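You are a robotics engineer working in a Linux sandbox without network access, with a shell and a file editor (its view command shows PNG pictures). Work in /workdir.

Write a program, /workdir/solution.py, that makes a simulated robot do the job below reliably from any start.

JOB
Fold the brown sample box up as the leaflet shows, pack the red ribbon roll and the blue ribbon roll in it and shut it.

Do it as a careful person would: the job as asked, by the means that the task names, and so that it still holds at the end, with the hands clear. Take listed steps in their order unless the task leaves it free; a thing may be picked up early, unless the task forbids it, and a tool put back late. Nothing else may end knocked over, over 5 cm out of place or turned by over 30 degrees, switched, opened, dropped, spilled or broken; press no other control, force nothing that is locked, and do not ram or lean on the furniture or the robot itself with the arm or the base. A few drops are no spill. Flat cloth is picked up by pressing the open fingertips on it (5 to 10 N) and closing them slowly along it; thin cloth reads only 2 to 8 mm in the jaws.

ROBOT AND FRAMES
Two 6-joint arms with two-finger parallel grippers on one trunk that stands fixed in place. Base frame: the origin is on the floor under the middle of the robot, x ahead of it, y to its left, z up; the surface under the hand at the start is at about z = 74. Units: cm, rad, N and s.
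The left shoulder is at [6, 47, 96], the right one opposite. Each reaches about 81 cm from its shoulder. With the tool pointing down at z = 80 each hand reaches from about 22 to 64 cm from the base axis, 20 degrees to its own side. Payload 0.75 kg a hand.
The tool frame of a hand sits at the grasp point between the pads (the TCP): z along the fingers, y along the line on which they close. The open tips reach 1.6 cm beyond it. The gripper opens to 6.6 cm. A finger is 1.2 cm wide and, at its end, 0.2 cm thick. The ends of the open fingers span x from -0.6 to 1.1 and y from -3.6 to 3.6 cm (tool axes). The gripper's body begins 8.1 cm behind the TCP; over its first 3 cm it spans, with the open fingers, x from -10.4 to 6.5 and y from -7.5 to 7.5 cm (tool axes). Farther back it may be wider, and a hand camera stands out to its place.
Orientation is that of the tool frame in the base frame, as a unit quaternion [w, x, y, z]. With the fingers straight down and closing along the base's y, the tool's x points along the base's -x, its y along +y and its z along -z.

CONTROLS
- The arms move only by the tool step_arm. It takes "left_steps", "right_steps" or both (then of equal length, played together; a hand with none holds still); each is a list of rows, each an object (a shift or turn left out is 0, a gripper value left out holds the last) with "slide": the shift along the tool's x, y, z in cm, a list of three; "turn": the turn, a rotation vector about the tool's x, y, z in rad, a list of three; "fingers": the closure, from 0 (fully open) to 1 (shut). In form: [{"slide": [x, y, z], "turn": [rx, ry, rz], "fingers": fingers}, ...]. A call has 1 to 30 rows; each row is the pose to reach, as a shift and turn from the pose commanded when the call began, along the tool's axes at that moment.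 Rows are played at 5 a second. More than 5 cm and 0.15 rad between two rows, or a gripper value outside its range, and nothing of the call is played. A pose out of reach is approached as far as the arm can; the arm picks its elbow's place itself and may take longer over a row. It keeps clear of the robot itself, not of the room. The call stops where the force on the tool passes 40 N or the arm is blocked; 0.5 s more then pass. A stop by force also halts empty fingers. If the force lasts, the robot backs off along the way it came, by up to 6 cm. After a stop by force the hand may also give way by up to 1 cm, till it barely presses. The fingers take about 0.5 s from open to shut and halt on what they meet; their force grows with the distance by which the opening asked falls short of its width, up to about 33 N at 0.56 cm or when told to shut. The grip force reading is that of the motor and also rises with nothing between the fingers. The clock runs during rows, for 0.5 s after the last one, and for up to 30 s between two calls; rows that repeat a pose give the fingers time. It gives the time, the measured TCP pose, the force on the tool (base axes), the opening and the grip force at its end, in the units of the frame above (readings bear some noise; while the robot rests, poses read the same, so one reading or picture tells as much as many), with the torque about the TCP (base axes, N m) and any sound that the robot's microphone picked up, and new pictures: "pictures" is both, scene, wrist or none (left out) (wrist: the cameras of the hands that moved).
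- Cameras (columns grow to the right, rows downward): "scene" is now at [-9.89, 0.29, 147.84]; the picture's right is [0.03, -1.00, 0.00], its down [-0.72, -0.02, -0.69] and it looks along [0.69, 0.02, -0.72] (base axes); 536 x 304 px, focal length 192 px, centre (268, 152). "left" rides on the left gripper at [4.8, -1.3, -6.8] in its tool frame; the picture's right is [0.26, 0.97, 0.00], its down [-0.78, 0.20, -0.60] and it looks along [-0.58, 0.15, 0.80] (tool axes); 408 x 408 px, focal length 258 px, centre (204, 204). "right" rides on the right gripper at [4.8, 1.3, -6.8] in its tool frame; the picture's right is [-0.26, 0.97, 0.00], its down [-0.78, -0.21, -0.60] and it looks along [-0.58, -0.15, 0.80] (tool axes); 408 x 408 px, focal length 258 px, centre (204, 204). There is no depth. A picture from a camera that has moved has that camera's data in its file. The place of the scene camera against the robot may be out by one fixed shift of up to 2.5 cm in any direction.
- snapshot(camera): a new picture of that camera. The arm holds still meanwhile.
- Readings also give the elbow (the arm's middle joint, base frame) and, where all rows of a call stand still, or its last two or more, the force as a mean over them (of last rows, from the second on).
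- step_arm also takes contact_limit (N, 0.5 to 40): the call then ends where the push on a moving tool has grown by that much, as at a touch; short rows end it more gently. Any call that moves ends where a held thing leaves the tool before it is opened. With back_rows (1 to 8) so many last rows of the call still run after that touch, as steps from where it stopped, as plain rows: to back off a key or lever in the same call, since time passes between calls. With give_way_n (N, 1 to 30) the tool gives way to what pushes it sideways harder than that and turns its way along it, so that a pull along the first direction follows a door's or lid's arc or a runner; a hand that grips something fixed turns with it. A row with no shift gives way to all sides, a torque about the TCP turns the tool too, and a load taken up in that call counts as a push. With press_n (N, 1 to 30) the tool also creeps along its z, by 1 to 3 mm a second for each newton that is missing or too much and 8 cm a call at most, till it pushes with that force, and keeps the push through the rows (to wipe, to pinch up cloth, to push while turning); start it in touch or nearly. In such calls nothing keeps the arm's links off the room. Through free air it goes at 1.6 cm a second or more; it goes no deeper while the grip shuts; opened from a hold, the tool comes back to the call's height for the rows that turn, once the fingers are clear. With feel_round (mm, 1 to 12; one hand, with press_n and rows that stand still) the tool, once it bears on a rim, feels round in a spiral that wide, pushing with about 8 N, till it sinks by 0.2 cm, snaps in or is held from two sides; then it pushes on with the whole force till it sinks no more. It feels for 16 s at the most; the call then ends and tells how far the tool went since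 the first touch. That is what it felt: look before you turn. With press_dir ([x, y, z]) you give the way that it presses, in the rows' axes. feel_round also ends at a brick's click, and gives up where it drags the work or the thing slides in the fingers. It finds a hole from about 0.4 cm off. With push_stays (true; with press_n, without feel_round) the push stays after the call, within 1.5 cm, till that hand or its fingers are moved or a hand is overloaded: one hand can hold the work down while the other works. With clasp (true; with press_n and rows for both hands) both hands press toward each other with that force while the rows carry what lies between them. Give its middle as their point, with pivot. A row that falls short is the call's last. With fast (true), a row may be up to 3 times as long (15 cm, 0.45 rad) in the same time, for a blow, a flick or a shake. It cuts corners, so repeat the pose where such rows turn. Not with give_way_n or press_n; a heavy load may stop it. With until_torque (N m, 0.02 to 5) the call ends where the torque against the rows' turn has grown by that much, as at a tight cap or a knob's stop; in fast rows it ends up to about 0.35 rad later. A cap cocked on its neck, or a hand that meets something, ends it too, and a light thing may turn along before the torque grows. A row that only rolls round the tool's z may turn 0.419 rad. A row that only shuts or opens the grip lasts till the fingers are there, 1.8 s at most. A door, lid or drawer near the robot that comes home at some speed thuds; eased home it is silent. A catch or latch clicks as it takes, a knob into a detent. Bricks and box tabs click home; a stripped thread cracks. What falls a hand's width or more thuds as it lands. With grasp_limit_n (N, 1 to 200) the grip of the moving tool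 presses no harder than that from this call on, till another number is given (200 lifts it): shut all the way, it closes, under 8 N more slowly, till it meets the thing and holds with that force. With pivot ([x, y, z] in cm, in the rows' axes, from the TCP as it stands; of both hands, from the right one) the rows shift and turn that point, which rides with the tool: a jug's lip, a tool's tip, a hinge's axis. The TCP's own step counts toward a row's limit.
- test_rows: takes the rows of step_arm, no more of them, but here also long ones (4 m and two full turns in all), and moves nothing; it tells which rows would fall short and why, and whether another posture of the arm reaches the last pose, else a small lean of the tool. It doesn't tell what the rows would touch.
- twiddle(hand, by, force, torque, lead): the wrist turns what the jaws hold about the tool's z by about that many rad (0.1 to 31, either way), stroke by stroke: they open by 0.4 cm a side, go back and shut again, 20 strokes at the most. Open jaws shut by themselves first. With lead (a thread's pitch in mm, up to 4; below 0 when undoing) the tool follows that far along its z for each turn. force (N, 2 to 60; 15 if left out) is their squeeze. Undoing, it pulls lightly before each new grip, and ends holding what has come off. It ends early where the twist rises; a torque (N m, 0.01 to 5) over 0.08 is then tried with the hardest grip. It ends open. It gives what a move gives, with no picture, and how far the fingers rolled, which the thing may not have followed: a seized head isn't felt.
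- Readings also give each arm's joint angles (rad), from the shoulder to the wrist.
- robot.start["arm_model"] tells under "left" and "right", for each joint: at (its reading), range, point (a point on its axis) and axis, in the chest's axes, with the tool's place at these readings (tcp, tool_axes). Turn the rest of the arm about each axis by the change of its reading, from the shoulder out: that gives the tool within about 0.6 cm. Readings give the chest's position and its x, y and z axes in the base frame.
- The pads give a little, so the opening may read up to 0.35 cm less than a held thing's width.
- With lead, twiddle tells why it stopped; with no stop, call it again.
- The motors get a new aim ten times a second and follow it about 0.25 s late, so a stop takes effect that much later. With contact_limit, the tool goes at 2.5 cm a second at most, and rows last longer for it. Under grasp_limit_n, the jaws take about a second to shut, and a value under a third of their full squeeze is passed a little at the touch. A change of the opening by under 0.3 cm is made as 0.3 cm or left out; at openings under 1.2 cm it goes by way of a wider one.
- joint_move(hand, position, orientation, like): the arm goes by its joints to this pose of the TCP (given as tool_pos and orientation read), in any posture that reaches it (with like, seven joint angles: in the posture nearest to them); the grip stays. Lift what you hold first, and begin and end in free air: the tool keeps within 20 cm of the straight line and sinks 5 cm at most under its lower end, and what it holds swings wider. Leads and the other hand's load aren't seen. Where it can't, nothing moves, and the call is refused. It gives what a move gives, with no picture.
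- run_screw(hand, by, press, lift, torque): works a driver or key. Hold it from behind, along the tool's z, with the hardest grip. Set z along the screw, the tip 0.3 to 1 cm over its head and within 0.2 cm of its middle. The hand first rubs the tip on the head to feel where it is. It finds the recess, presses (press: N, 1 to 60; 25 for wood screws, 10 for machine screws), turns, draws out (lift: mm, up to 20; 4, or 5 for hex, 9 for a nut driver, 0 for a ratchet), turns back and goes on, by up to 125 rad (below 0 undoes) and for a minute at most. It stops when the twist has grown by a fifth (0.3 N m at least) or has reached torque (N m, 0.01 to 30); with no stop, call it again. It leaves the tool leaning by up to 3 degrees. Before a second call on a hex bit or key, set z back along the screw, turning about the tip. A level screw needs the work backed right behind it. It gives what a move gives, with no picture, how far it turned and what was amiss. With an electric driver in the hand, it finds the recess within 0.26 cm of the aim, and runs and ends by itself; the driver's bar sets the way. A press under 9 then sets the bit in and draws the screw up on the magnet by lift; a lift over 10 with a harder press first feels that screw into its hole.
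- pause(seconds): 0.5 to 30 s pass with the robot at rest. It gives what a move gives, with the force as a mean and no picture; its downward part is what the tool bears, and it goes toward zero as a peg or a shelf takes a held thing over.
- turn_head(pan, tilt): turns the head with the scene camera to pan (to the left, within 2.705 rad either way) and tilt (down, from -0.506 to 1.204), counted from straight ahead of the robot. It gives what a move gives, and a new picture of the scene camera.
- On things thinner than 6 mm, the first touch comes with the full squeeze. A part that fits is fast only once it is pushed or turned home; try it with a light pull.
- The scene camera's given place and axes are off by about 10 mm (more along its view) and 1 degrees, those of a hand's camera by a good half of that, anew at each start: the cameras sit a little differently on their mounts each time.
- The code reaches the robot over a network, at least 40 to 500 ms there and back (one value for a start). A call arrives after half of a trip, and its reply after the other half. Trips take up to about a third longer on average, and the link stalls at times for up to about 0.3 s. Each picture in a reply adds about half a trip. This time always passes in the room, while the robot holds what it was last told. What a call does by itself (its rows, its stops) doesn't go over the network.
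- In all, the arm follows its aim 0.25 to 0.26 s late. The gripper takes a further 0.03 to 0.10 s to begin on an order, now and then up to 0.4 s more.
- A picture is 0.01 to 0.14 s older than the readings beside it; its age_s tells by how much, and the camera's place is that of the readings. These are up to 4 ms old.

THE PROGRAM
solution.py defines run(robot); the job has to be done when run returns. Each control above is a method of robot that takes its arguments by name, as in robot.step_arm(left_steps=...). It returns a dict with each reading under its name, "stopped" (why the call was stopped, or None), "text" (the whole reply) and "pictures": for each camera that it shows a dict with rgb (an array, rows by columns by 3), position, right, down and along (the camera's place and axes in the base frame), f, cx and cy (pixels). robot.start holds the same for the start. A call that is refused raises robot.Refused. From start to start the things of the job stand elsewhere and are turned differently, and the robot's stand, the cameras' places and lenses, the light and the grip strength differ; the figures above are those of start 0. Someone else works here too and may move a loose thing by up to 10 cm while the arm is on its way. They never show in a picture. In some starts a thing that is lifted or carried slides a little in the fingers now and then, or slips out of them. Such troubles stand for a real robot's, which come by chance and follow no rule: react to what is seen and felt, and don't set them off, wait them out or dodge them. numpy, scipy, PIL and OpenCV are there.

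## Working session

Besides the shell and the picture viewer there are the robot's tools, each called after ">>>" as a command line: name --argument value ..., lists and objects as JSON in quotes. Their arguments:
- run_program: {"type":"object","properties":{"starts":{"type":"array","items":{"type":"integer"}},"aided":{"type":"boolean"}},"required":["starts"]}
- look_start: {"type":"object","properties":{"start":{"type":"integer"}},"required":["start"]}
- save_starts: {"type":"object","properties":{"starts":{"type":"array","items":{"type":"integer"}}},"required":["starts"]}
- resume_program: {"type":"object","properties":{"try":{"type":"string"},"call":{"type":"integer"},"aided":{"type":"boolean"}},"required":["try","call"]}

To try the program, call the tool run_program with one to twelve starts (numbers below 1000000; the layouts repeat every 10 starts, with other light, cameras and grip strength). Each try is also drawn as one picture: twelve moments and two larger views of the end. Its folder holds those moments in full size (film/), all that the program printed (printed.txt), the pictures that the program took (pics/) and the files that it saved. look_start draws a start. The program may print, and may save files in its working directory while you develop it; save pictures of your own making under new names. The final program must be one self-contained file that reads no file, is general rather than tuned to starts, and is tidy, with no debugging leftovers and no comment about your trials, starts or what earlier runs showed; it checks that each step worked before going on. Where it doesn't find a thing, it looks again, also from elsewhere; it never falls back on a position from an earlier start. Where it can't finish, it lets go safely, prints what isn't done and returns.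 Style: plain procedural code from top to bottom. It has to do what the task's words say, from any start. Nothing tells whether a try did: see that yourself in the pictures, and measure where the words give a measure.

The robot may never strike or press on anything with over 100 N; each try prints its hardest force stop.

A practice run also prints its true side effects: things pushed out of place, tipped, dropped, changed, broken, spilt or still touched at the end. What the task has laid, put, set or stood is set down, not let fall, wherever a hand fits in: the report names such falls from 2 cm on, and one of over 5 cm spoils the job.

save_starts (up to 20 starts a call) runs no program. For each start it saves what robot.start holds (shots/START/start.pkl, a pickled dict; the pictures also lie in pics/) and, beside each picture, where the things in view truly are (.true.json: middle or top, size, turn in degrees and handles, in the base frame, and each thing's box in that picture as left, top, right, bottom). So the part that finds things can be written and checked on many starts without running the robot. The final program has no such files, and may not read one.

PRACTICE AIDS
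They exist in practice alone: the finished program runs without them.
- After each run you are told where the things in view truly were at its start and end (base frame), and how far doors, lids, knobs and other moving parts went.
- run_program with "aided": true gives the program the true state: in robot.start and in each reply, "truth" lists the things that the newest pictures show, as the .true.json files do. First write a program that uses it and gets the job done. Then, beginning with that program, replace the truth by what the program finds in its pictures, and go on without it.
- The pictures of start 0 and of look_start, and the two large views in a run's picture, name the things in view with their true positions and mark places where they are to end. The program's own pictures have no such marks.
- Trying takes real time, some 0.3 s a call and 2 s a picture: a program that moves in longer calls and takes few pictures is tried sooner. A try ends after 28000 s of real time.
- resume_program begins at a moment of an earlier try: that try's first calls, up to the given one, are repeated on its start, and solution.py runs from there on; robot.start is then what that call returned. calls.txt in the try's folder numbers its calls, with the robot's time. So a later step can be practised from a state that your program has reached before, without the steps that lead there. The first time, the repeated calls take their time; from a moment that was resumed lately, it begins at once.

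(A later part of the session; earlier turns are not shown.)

```bash
cd /workdir && cat lid.py pack.py main.py
```

```text
# ---------------------------------------------------------------- back wall and lid

LID = 'back wall', 'lid', 'lid flap', 'left lid wing', 'right lid wing'
AJAR = 62           # the lid's crease while the flap is pushed in
TUCKED = 104        # the flap's crease while its edge passes the front wall
EASED = 25          # the flap is bent back so far, so that it springs against the inner wall and holds the lid shut
# The upper fingertip's way behind the lid (y, z) with the hand's lean; the lower one comes up against the back wall.
CLOSING = (11.2, 11.3, 68), (8.6, 10.3, 70), (7.1, 10.4, 70), (6, 10.4, 70), (4.7, 9.6, 58), (3.55, 8.45, 46)
TUCKING = (42, 25), (52, 35), (AJAR - 2, 50), (AJAR, 65), (AJAR, 80), (AJAR, 93)        # creases of lid and flap
PRESSING = (7.6, 34, 3.2), (7.4, 22, 3.4), (7.4, 22, 5.2), (6.3, 25, 5.2), (5.3, 25, 5.2)     # height, pitch, opening


def plan_tray_hold(h):
    """Shut fingers on the floor of the finished tray, leaning out over its front wall."""
    obstacles, choices = work_balls(), []
    for point in (at(0, y, CARD) for y in (1.5, 3)):
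        for lean in (15, 22, 29, 36):
            for swing_by in (-50, -25, 0, 25, 50):
                for turn in (0, 90, 180, 270):
                    R = about(UP, swing_by) @ about(way(1, 0), lean) @ frame(-UP, about(UP, turn) @ way(0, 1))
                    margin = comfort(h, [(point, R)], 0, obstacles)
                    if margin > 0:
                        balls = arm_balls(h, solve(h, point, R), 0)
                        margin = min(margin, 1, 2 * ball_gap(balls[balls[:, 3] > 1.2], obstacles))
                        ahead, above = (balls[:, :3] - at(0, 8.15)) @ way(0, -1), balls[:, 2] - TABLE - 5
                        far = np.hypot(ahead, above)
                        slope = np.degrees(np.arctan2(above, ahead) + np.arcsin(np.minimum(balls[:, 3] / far, 1)))
                        free = 164 - slope[far < 18 + balls[:, 3]].max()
                        choices.append(option(margin, h=h, pose=(point, R), balls=balls))
                        choices[-1].score += min(free, 130) / 20
    return best_of(choices)


def plan_lift(hold):
    """Take the flap by its faces and lead it up till the back wall stands, then halfway back."""
    h, obstacles, choices = OTHER[hold.h], work_balls(LID), []
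    now = [S.angles[name] for name in LID[:3]]
    states = [*np.linspace(now, (92, 0, EASED), 9), (64, 6, 40), (36, 12, 52)]
    spots = [spot('lid flap', zip(LID, state), 0, 30.3) for state in states]
    for x in (-2, 0, 2):
        for tilt in (-30, -15, 0, 15, 30):
            for flip in (1, -1):
                poses = [(point + way(x, 0), about(R[:, 2], tilt) @ frame(-R[:, 1], flip * R[:, 2])) for point, R in spots]
                margin = comfort(h, poses, 2, obstacles, hold.balls)
                choices.append(option(margin, (tilt / 60) ** 2 + abs(x) / 10, h=h, poses=poses))
    return best_of(choices)


def plan_push(h, other, now):
    """One finger lifts the lid upright, then the other stands the back wall up, and only then the lid is tipped
    forward: if it came down before, its wings would land on the back ears."""
    obstacles, choices = work_balls(LID), []
    states = [now - (4, 6)] + [state for state in np.linspace(now, (50, 30), 3)[1:] if sum(now) < 75]
    fingers = [(spot('lid', zip(LID, state), 0, 24.3 if sum(state) < 85 else 20.5, -.15)[0], 63) for state in states]
    fingers += [(at(0, y, z), lean) for y, z, lean in CLOSING if y < in_box(fingers[-1][0])[1] or y < 7]
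    gaps = [np.clip((finger[2] - TABLE - 2) / .9, 0, FULL_GAP) for finger, _ in fingers]
    for tilt in (-30, -15, 0, 15, 30):
        for flip in (1, -1):
            poses = []
            for (finger, lean), opening in zip(fingers, gaps):
                R = about(way(-1, 0), lean) @ about(way(0, 1), tilt) @ frame(-UP, way(0, flip))
                poses.append((finger + flip * R[:, 1] * opening / 2, R))
            margin = comfort(h, [(poses[0][0] + way(0, 7, 8), poses[0][1])] + poses, FULL_GAP, obstacles, other)
            choices.append(option(margin, (tilt / 60) ** 2, h=h, poses=poses, gaps=gaps))
    return best_of(choices)


def plan_backstop(h):
    """Open fingers that stand against the front wall."""
    obstacles, choices = work_balls(LID), []
    for lean in (32, 40, 48):
        for flip in (1, -1):
            R = about(way(1, 0), lean) @ frame(-UP, way(flip, 0))
            pose = at(0, -8.35, 4.3) - .49 * R[:, 0] * np.sign(R[2, 0]), R
            drawback = abs(lean - 40) / 40 + .3 * (R[2, 0] < 0)
            choices.append(option(comfort(h, [pose], 5, obstacles), drawback, h=h, pose=pose))
    return best_of(choices)


def tuck_pose(plan, lid, flap, shift=0.):
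    """Pose and opening with one fingertip on the flap and the other on the lid."""
    state = list(zip(LID, (88, lid, flap)))
    lower, upper = spot('lid flap', state, 0, 31.1, -.05)[0], spot('lid', state, 0, 26.1, -.05)[0]
    opening = np.linalg.norm(upper - lower)
    pitch = np.clip(np.degrees(np.arcsin((upper - lower)[2] / opening)), plan.least_pitch, 47)
    return *astride(lower + way(0, shift), plan.R, way(0, 1), way(1, 0), pitch, opening), opening


def press_pose(plan, height, pitch, opening, shift=0.):
    """Pose and opening with one fingertip on the lid and the other outside the front wall."""
    return *astride(at(0, shift - 4.7, height), plan.R, way(0, -1), way(1, 0), pitch, opening), opening


def plan_tuck(h, other):
    obstacles, choices = work_balls(LID), []
    for tilt in (-30, -15, 0, 15, 30):
        for flip in (1, -1):
            for pitch in (8, 20):
                grip = SimpleNamespace(R=about(way(0, 1), tilt) @ frame(-UP, way(0, flip)), least_pitch=pitch)
                poses = [tuck_pose(grip, *state)[:2] for state in TUCKING[::2] + ((AJAR, TUCKED), (80, TUCKED))]
                poses = [(poses[0][0] + UP, poses[0][1]), *poses[1:], press_pose(grip, *PRESSING[-1])[:2]]
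                margin = comfort(h, poses, 4, obstacles, other)
                choices.append(option(margin, (tilt / 50) ** 2 + pitch / 80, **vars(grip)))
    return best_of(choices)


def lid_state():
    return vec(S.angles['back wall'], S.angles['lid'])


def plan_shut(now, hands=HANDS):
    """One of these hands works at the front of the box, the other behind it."""
    choices = [plan_backstop(h) for h in hands]
    for h, stop in zip(hands, choices):
        if stop.margin > -1:
            stop.close = depend(stop, plan_push(OTHER[h], arm_balls(h, solve(h, *stop.pose), 5), now))
        if stop.margin > -1:
            rear = arm_balls(OTHER[h], solve(OTHER[h], *stop.close.poses[-1]), FULL_GAP)
            stop.tuck = depend(stop, plan_tuck(h, rear))
    return best_of(choices)


def plan_lid():
    """A hold for raising the back wall, at a place where the lid can later be shut too."""
    choices = []
    for h in HANDS:
        hold = plan_tray_hold(h)
        hold.score = 2 * hold.margin
        if hold.margin > 0:
            depend(hold, plan_lift(hold))
            depend(hold, plan_shut(vec(27, 17), [h]))
        choices.append(hold)
    return best_of(choices)


def lift_lid():
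    plan = feasible(plan_lift(held(plan_lid)))
    h, (tip, R) = plan.h, plan.poses[0]
    arrive(h, tip - 9 * R[:, 2], R)
    S.expected = {'back wall': 27, 'lid': 16, 'lid flap': 48}
    follow(h, [(tip - 4 * R[:, 2], R), (tip, R)], 1.5, gaps=4.5)
    nudge(h, gaps=0, hold=4, grasp_limit_n=200)
    for pose in plan.poses[1:-2]:
        strive(h, *pose, 0, 1, 1.5)
    follow(h, plan.poses[-2:], 1.5)
    nudge(h, gaps=FULL_GAP, hold=2)
    tip, R = plan.poses[-1]
    follow(h, [(tip - 7 * R[:, 2], R)], 1.5)


def push_lid(plan):
    h, (tip, R) = plan.h, plan.poses[0]
    arrive(h, tip + way(0, 7, 8), R)
    follow(h, [(tip + way(0, 4.5), R), (tip, R)], 1.5, gaps=plan.gaps[0])
    for k in range(1, len(plan.poses)):
        if strive(h, *plan.poses[k], plan.gaps[k], 2, 1.5) > 1.3:       # it has jammed
            follow(h, plan.poses[k - 1::-1], 1.5)
            raise Upset


def tuck_lid():
    """One hand closes the lid most of the way and backs the box. The other pushes the flap in with one finger
    while its second finger brings the lid down."""
    plan = arrange(plan_shut, lid_state())
    h, rear, (tip, R) = plan.h, plan.close.h, plan.pose
    arrive(h, tip + way(0, -3, 9), R)
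    follow(h, [(tip + way(0, -2), R), (tip, R)], 1.5, gaps=5)
    S.busy, S.expected = {h}, {'back wall': 88, 'lid': 90, 'lid flap': 88}
    push_lid(plan.close)
    S.busy = {rear}
    follow(h, [(tip + way(0, -3), R), (tip + way(0, -7, 4), R)], 1.5)

    def slack():
        """The rear finger tells how far the box has shifted."""
        point, turned = tips(rear)
        return (point - at(0, 8.3)) @ way(0, 1) + abs(turned[:, 1] @ way(0, 1)) * gap(rear) / 2

    def tuck(lid, flap, further=0.):
        """How far the hand ends above its aim."""
        point, turned, opening = tuck_pose(plan.tuck, lid, flap, slack() + further)
        strive(h, point, turned, opening, 3, 3)
        if gap(h) > opening + .7:       # the flap's edge has slipped in between the jaws
            raise Upset
        return (tips(h)[0] - point)[2]

    tip, R, width = tuck_pose(plan.tuck, *TUCKING[0])
    follow(h, [(tip + way(0, -11, 2), R), (tip + UP, R)], 1.5, gaps=width)
    for state in TUCKING:
        tuck(*state)
    for further in (0, .35, .7, 1.05):
        if [tuck(lid, TUCKED, further) for lid in (AJAR + 4, 73, 80)][-1] < .6:
            break
    else:
        raise Upset
    for state in PRESSING:
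        tip, R, width = press_pose(plan.tuck, *state, slack())
        strive(h, tip, R, width, 2, 1.5)
    follow(h, [(tip - 4 * R[:, 2], R), (tip + way(0, -4, 10), R)], 1)
    tip, R = tips(rear)
    follow(rear, [(tip + way(0, 2, 3), R), (tip + way(0, 6, 9), R)], 1)
    S.busy = set()


def plan_press():
    """Shut fingers on the lid and, with their width across it, on the top of the front wall."""
    tip, ridge, obstacles, choices = at(0, -4.4, 5.2), at(0, -7.7, 5.3), work_balls(LID), []
    for h in HANDS:
        for lean in (-15, 0, 15):
            for tilt in (-30, -15, 0, 15, 30):
                for flip in (1, -1):
                    R = about(way(1, 0), lean) @ about(way(0, 1), tilt) @ frame(-UP, way(flip, 0))
                    margin = comfort(h, [(point + rise * UP, R) for point in (ridge, tip) for rise in (0, 9)], 0, obstacles)
                    choices.append(option(margin, abs(lean) / 30 + abs(tilt) / 60, h=h, pose=(tip, R), ridge=ridge))
    return best_of(choices)


def press_lid():
    """Press the front wall's top down again, which the ears lift as the back wall rises, and the lid level with it.
    Then let go, and give the lid time to spring open if it will."""
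    plan = feasible(plan_press())
    h, (tip, R) = plan.h, plan.pose
    approach(h, plan.ridge, R, 0, stop=4)
    S.expected = {'back wall': 88, 'lid': 93, 'lid flap': 86}
    press_ridge(h, plan.ridge, R)
    slide(h, way(0, 1.2, 3) - 30 * give(h), 0, 6)       # off towards the lid: drawn outward, the box would tip over
    lift(h, 1.5)
    for height in (2.3, 1, 0):
        strive(h, tip + height * UP, R, 0, 2, 2)
    if tips(h)[0][2] > tip[2] + .5:
        raise Upset
    follow(h, [(tip + 3 * UP, R), (tip + 9 * UP, R)], 1)
    call('pause', seconds=8)


# ---------------------------------------------------------------- the rolls

BERTHS = (-3.3, -1), (3.3, -1)


def packed(colour):
    return colour in S.rolls and (np.abs(in_box(S.rolls[colour])) < 6).all()


def vantage(tip, R):
    """A place over that grip from which the hand's camera shows the whole roll."""
    return tip + 9 * UP + R[:, 0] * max(-9 * R[2, 0] - 1.3, 0)


def grip_margin(h, colour, poses, obstacles):
    """The margin of the open hand in these poses, of which the first stands round that roll."""
    margin = comfort(h, poses, FULL_GAP, obstacles)
    if margin <= 0:
        return margin
    balls = arm_balls(h, solve(h, *poses[0]), FULL_GAP)
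    others = [(*p, TABLE + 1, 2.9) for c, p in S.rolls.items() if c != colour] + [(0, 0, 0, 0)]
    return min(margin, ball_gap(balls, np.vstack([others, obstacles[obstacles[:, 3] < 1]])) + .6)


def plan_grip(h, colour, point, lean, obstacles, picking=False):
    """The best way for the open fingers to stand round that roll there, at this lean."""
    choices = []
    for heading in range(0, 360, 15):
        across = about(UP, heading) @ way(0, 1)
        R = about(across, lean) @ frame(-UP, across)
        tip = point + .49 * abs(np.sin(np.radians(lean))) * UP + .4 * R[:, 2] / -R[2, 2] * (1, 1, 0) * (abs(lean) < 40)
        margin = grip_margin(h, colour, [(tip, R), (tip + 8 * UP, R)] + [(vantage(tip, R), R)] * picking, obstacles)
        choices.append(option(margin, abs(lean) / 40, h=h, lean=lean, pose=(tip, R)))
    return best_of(choices)


def plan_picks(colour):
    roll, obstacles = vec(*S.rolls[colour], TABLE + .55), work_balls()
    return [plan_grip(h, colour, roll, lean, obstacles, True)
            for h in HANDS for lean in (0, -12, 12, -24, 24, -35, 35, -43, 43, -50, 50)]


def plan_move(colour, picks, targets):
    """One hand that reaches both the roll and a target at the same lean."""
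    obstacles, choices = work_balls(), []
    for pick in picks:
        for target in targets if pick.margin > 0 else ():
            put = plan_grip(pick.h, colour, target + .7 * UP, pick.lean, obstacles)
            choices.append(option(min(pick.margin, put.margin), abs(pick.lean) / 40, h=pick.h, pick=pick.pose, put=put.pose))
    return best_of(choices)


def move_roll(colour, plan):
    h, (tip, R) = plan.h, plan.pick
    arrive(h, tip + 9 * UP, R)
    follow(h, [(vantage(tip, R), R)], 1.5, gaps=FULL_GAP, hold=2)
    found = find_roll(picture(h), colour)
    if not found:
        raise Upset
    shift, S.rolls[colour] = vec(*(found[0] - S.rolls[colour]), 0), found[0]
    tip, far = tip + shift, np.linalg.norm(shift)
    if far > 4 or far > 2 and grip_margin(h, colour, [(tip, R), (tip + 8 * UP, R)], work_balls()) < 0:
        raise Upset
    follow(h, [(tip + 2.5 * UP, R)], 1.5)
    strive(h, tip + 2.5 * UP, R, FULL_GAP, 2, 1)
    strive(h, tip, R, FULL_GAP, 1, 1)
    nudge(h, gaps=0, hold=4, grasp_limit_n=25)
    if gap(h) < ROLL_WIDTH - .9:
        raise Upset
    S.laden = h
    first, last = (tip + 7.5 * UP, R), (plan.put[0] + 7 * UP, plan.put[1])
    postures = np.linspace(solve(h, *first), solve(h, *last), 7)
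    path = [(point, chain(h, q)[1]) for point, q in zip(np.linspace(first[0], last[0], 7), postures)]
    for pose in path + [(plan.put[0] + 1.5 * UP, plan.put[1])]:
        follow(h, [pose], 1.5)
        if gap(h) < ROLL_WIDTH - 1.2:
            S.laden = None
            raise Upset
    strive(h, *plan.put, 0, 2, 1)
    nudge(h, gaps=FULL_GAP, hold=2)
    S.laden = None
    follow(h, [(plan.put[0] + 9 * UP, plan.put[1])], 1.5)


def distance_to_work(centre, goal):
    return min(np.linalg.norm(footprint(place)[:, :2] - centre, axis=1).min() for place in places_between(S.place, goal))


def remoteness(centre):
    return min(np.linalg.norm(centre - S.arm[h].shoulder[:2]) for h in HANDS)


def set_aside(colour, goal, within=80):
    """Move a roll to a handy spot that the box doesn't pass on its way to the goal. False if there is none."""
    picks, spots = plan_picks(colour), [vec(x, y) for x in range(26, 64, 2) for y in range(-40, 41, 2)]
    for centre in sorted(spots, key=lambda p: np.linalg.norm(p - S.rolls[colour]) + 2 * max(remoteness(p) - 58, 0)):
        if (mapped(S.footing, centre) > 5 and mapped(S.elbow_room[..., 0], centre) > 7 and remoteness(centre) < within
                and all(np.linalg.norm(centre - S.rolls[other]) > 8.5 for other in S.rolls if other != colour)
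                and distance_to_work(centre, goal) > 8.5):
            plan = plan_move(colour, picks, [vec(*centre, TABLE)])
            if plan.margin > .1:
                move_roll(colour, plan)
                return True
    return False


def plan_pack(colour):
    taken = [in_box(S.rolls[other]) for other in COLOURS if packed(other)]
    berths = [at(*berth, CARD) for berth in BERTHS if all(np.linalg.norm(berth - place) > 4 for place in taken)]
    return plan_move(colour, plan_picks(colour), berths)


def pack(colour):
    """Straight into the box if that can be done; else the roll is first fetched nearer, or the box is moved."""
    seek_roll(colour)
    plan = plan_pack(colour)
    if plan.margin > .3:
        move_roll(colour, plan)
    elif not set_aside(colour, S.place, remoteness(S.rolls[colour]) - 4):
        move_roll(colour, arrange(plan_pack, colour))


# ---------------------------------------------------------------- the job

def attempt(action, *arguments):
    """One piece of work, and a look at what came of it. False if it was broken off."""
    try:
        action(*arguments)
        calm = True
    except Upset:
        withdraw()
        calm = False
    look()
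    return calm


def fold(name, angle, tries, action, *arguments):
    """Repeat an action till that crease is seen to rest at this angle or more."""
    for _ in range(tries):
        if S.angles[name] < angle:
            attempt(action, *arguments)
    if S.angles[name] < angle:
        raise GiveUp('the %s is not folded' % name)


def clear_work_place():
    goal = work_place()
    for colour in 3 * COLOURS:
        seek_roll(colour)
        if distance_to_work(S.rolls[colour], goal) < 5.2:
            attempt(set_aside, colour, goal)


def bring_to_work_place():
    for _ in range(4):
        goal = work_place()
        off = np.diff(places_between(S.place, goal, 2), axis=0)[0]
        if np.hypot(*off[:2]) < 2.5 and abs(off[2]) < .09:
            break
        clear_work_place()
        attempt(carry, goal)


def fold_sides():
    clear_work_place()
    for name in sorted(('left side', 'right side'), key=lambda name: -plan_stroke(name).score):
        fold(name, 55, 14, stroke, name)
        attempt(bend, name, 154)
        fold(name, 78, 3, bend, name, 158)
    fold('inner wall', 23, 8, stroke, 'inner wall')     # far enough to be gripped later
    bring_to_work_place()


def fold_ears():
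    for end in ENDS:
        for side in SIDES:
            fold(ear_name(side, end), 66, 4, fold_ear, side, end)


def fold_front():
    for _ in range(6):
        if curl() < CURLED:
            fold('front wall', 22, 3, raise_front)
        attempt(let_up)
        for side in SIDES:
            attempt(erect, side)
        attempt(roll_over)
        if S.angles['front wall'] > 75 and S.clicks >= 2:
            settle(dict.fromkeys(FRONT + ('left side', 'right side', 'left front ear', 'right front ear'), 90.))
            return
    raise GiveUp('the inner wall is not latched')


def fold_lid_edges():
    for name in LID[3:]:
        fold(name, 55, 14, stroke, name)
        fold(name, 88, 3, bend, name, 168)
        settle({name: S.angles[name]})
    fold('lid flap', 55, 14, stroke, 'lid flap')


def fold_back_wall():
    attempt(lift_lid)
    fold('back wall', 18, 2, lift_lid)
    attempt(let_up)


def pack_rolls():
    for colour in 5 * COLOURS:
        if not packed(colour):
            attempt(pack, colour)
    for colour in COLOURS:
        if not packed(colour):
            raise GiveUp('the %s roll is not packed' % colour)


def shut_box():
    for _ in range(4):
        if sum(lid_state()) < 150:
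            attempt(tuck_lid)
        if sum(lid_state()) >= 150 and attempt(press_lid) and sum(lid_state()) > 168:
            return
    raise GiveUp('the lid is not shut')


def begin(robot):
    S.robot, S.now = robot, robot.start
    S.arm = {h: read_arm(robot.start['arm_model'][h]) for h in HANDS}
    S.errors, S.known, S.white = np.zeros(30), np.eye(30), dict.fromkeys(CAMERAS, vec(155, 148, 136))
    S.footing, S.elbow_room = np.full(CHART, 50.), np.full((*CHART, HEADROOM), 50.)
    S.place, S.angles, S.rolls = vec(42, 0, np.pi), dict.fromkeys(HINGES, 0.), {}
    S.expected, S.loose, S.busy, S.hold, S.laden, S.clicks = {}, set(), set(), None, None, 0
    for h in HANDS:
        take_stock(h)


STEPS = survey, fold_sides, fold_ears, fold_front, fold_lid_edges, fold_back_wall, pack_rolls, shut_box


def run(robot):
    begin(robot)
    for k, step in enumerate(STEPS):
        try:
            step()
        except (GiveUp, Upset, robot.Refused) as reason:
            withdraw()
            print('Stopped:', str(reason) or 'a hand met something', '- not done:',
                  ', '.join(left.__name__.replace('_', ' ') for left in STEPS[k:]))
            return
    print('The box is folded, packed and shut.')
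```

```bash
cd /workdir && cat lib.py motion.py box.py see.py look.py steps.py front.py lid.py pack.py main.py > solution.py && python un.py; python -c "import ast;ast.parse(open('solution.py').read());print('ok')"; grep -n -i -E "truth|open\(|pickle|debug|dev\.|trial" solution.py | head -20; wc solution.py
```

```text
unused def run
{}
long []
ok
746:        trial = state.copy()
747:        trial[2] += np.radians(turn)
749:            score, shift = align(view, trial)
750:            middle = vec(*trial[:2], TABLE)
751:            trial[:2] = ground(view, project(view, middle) + shift)[:2]
753:            best, choice = score, trial
947:        trials = [state]
953:            trials = [np.r_[trial[:k], angle, trial[k + 1:]] for trial in trials for angle in angles]
954:        return max([state] + trials, key=merit)
 2171 12508 92881 solution.py
```

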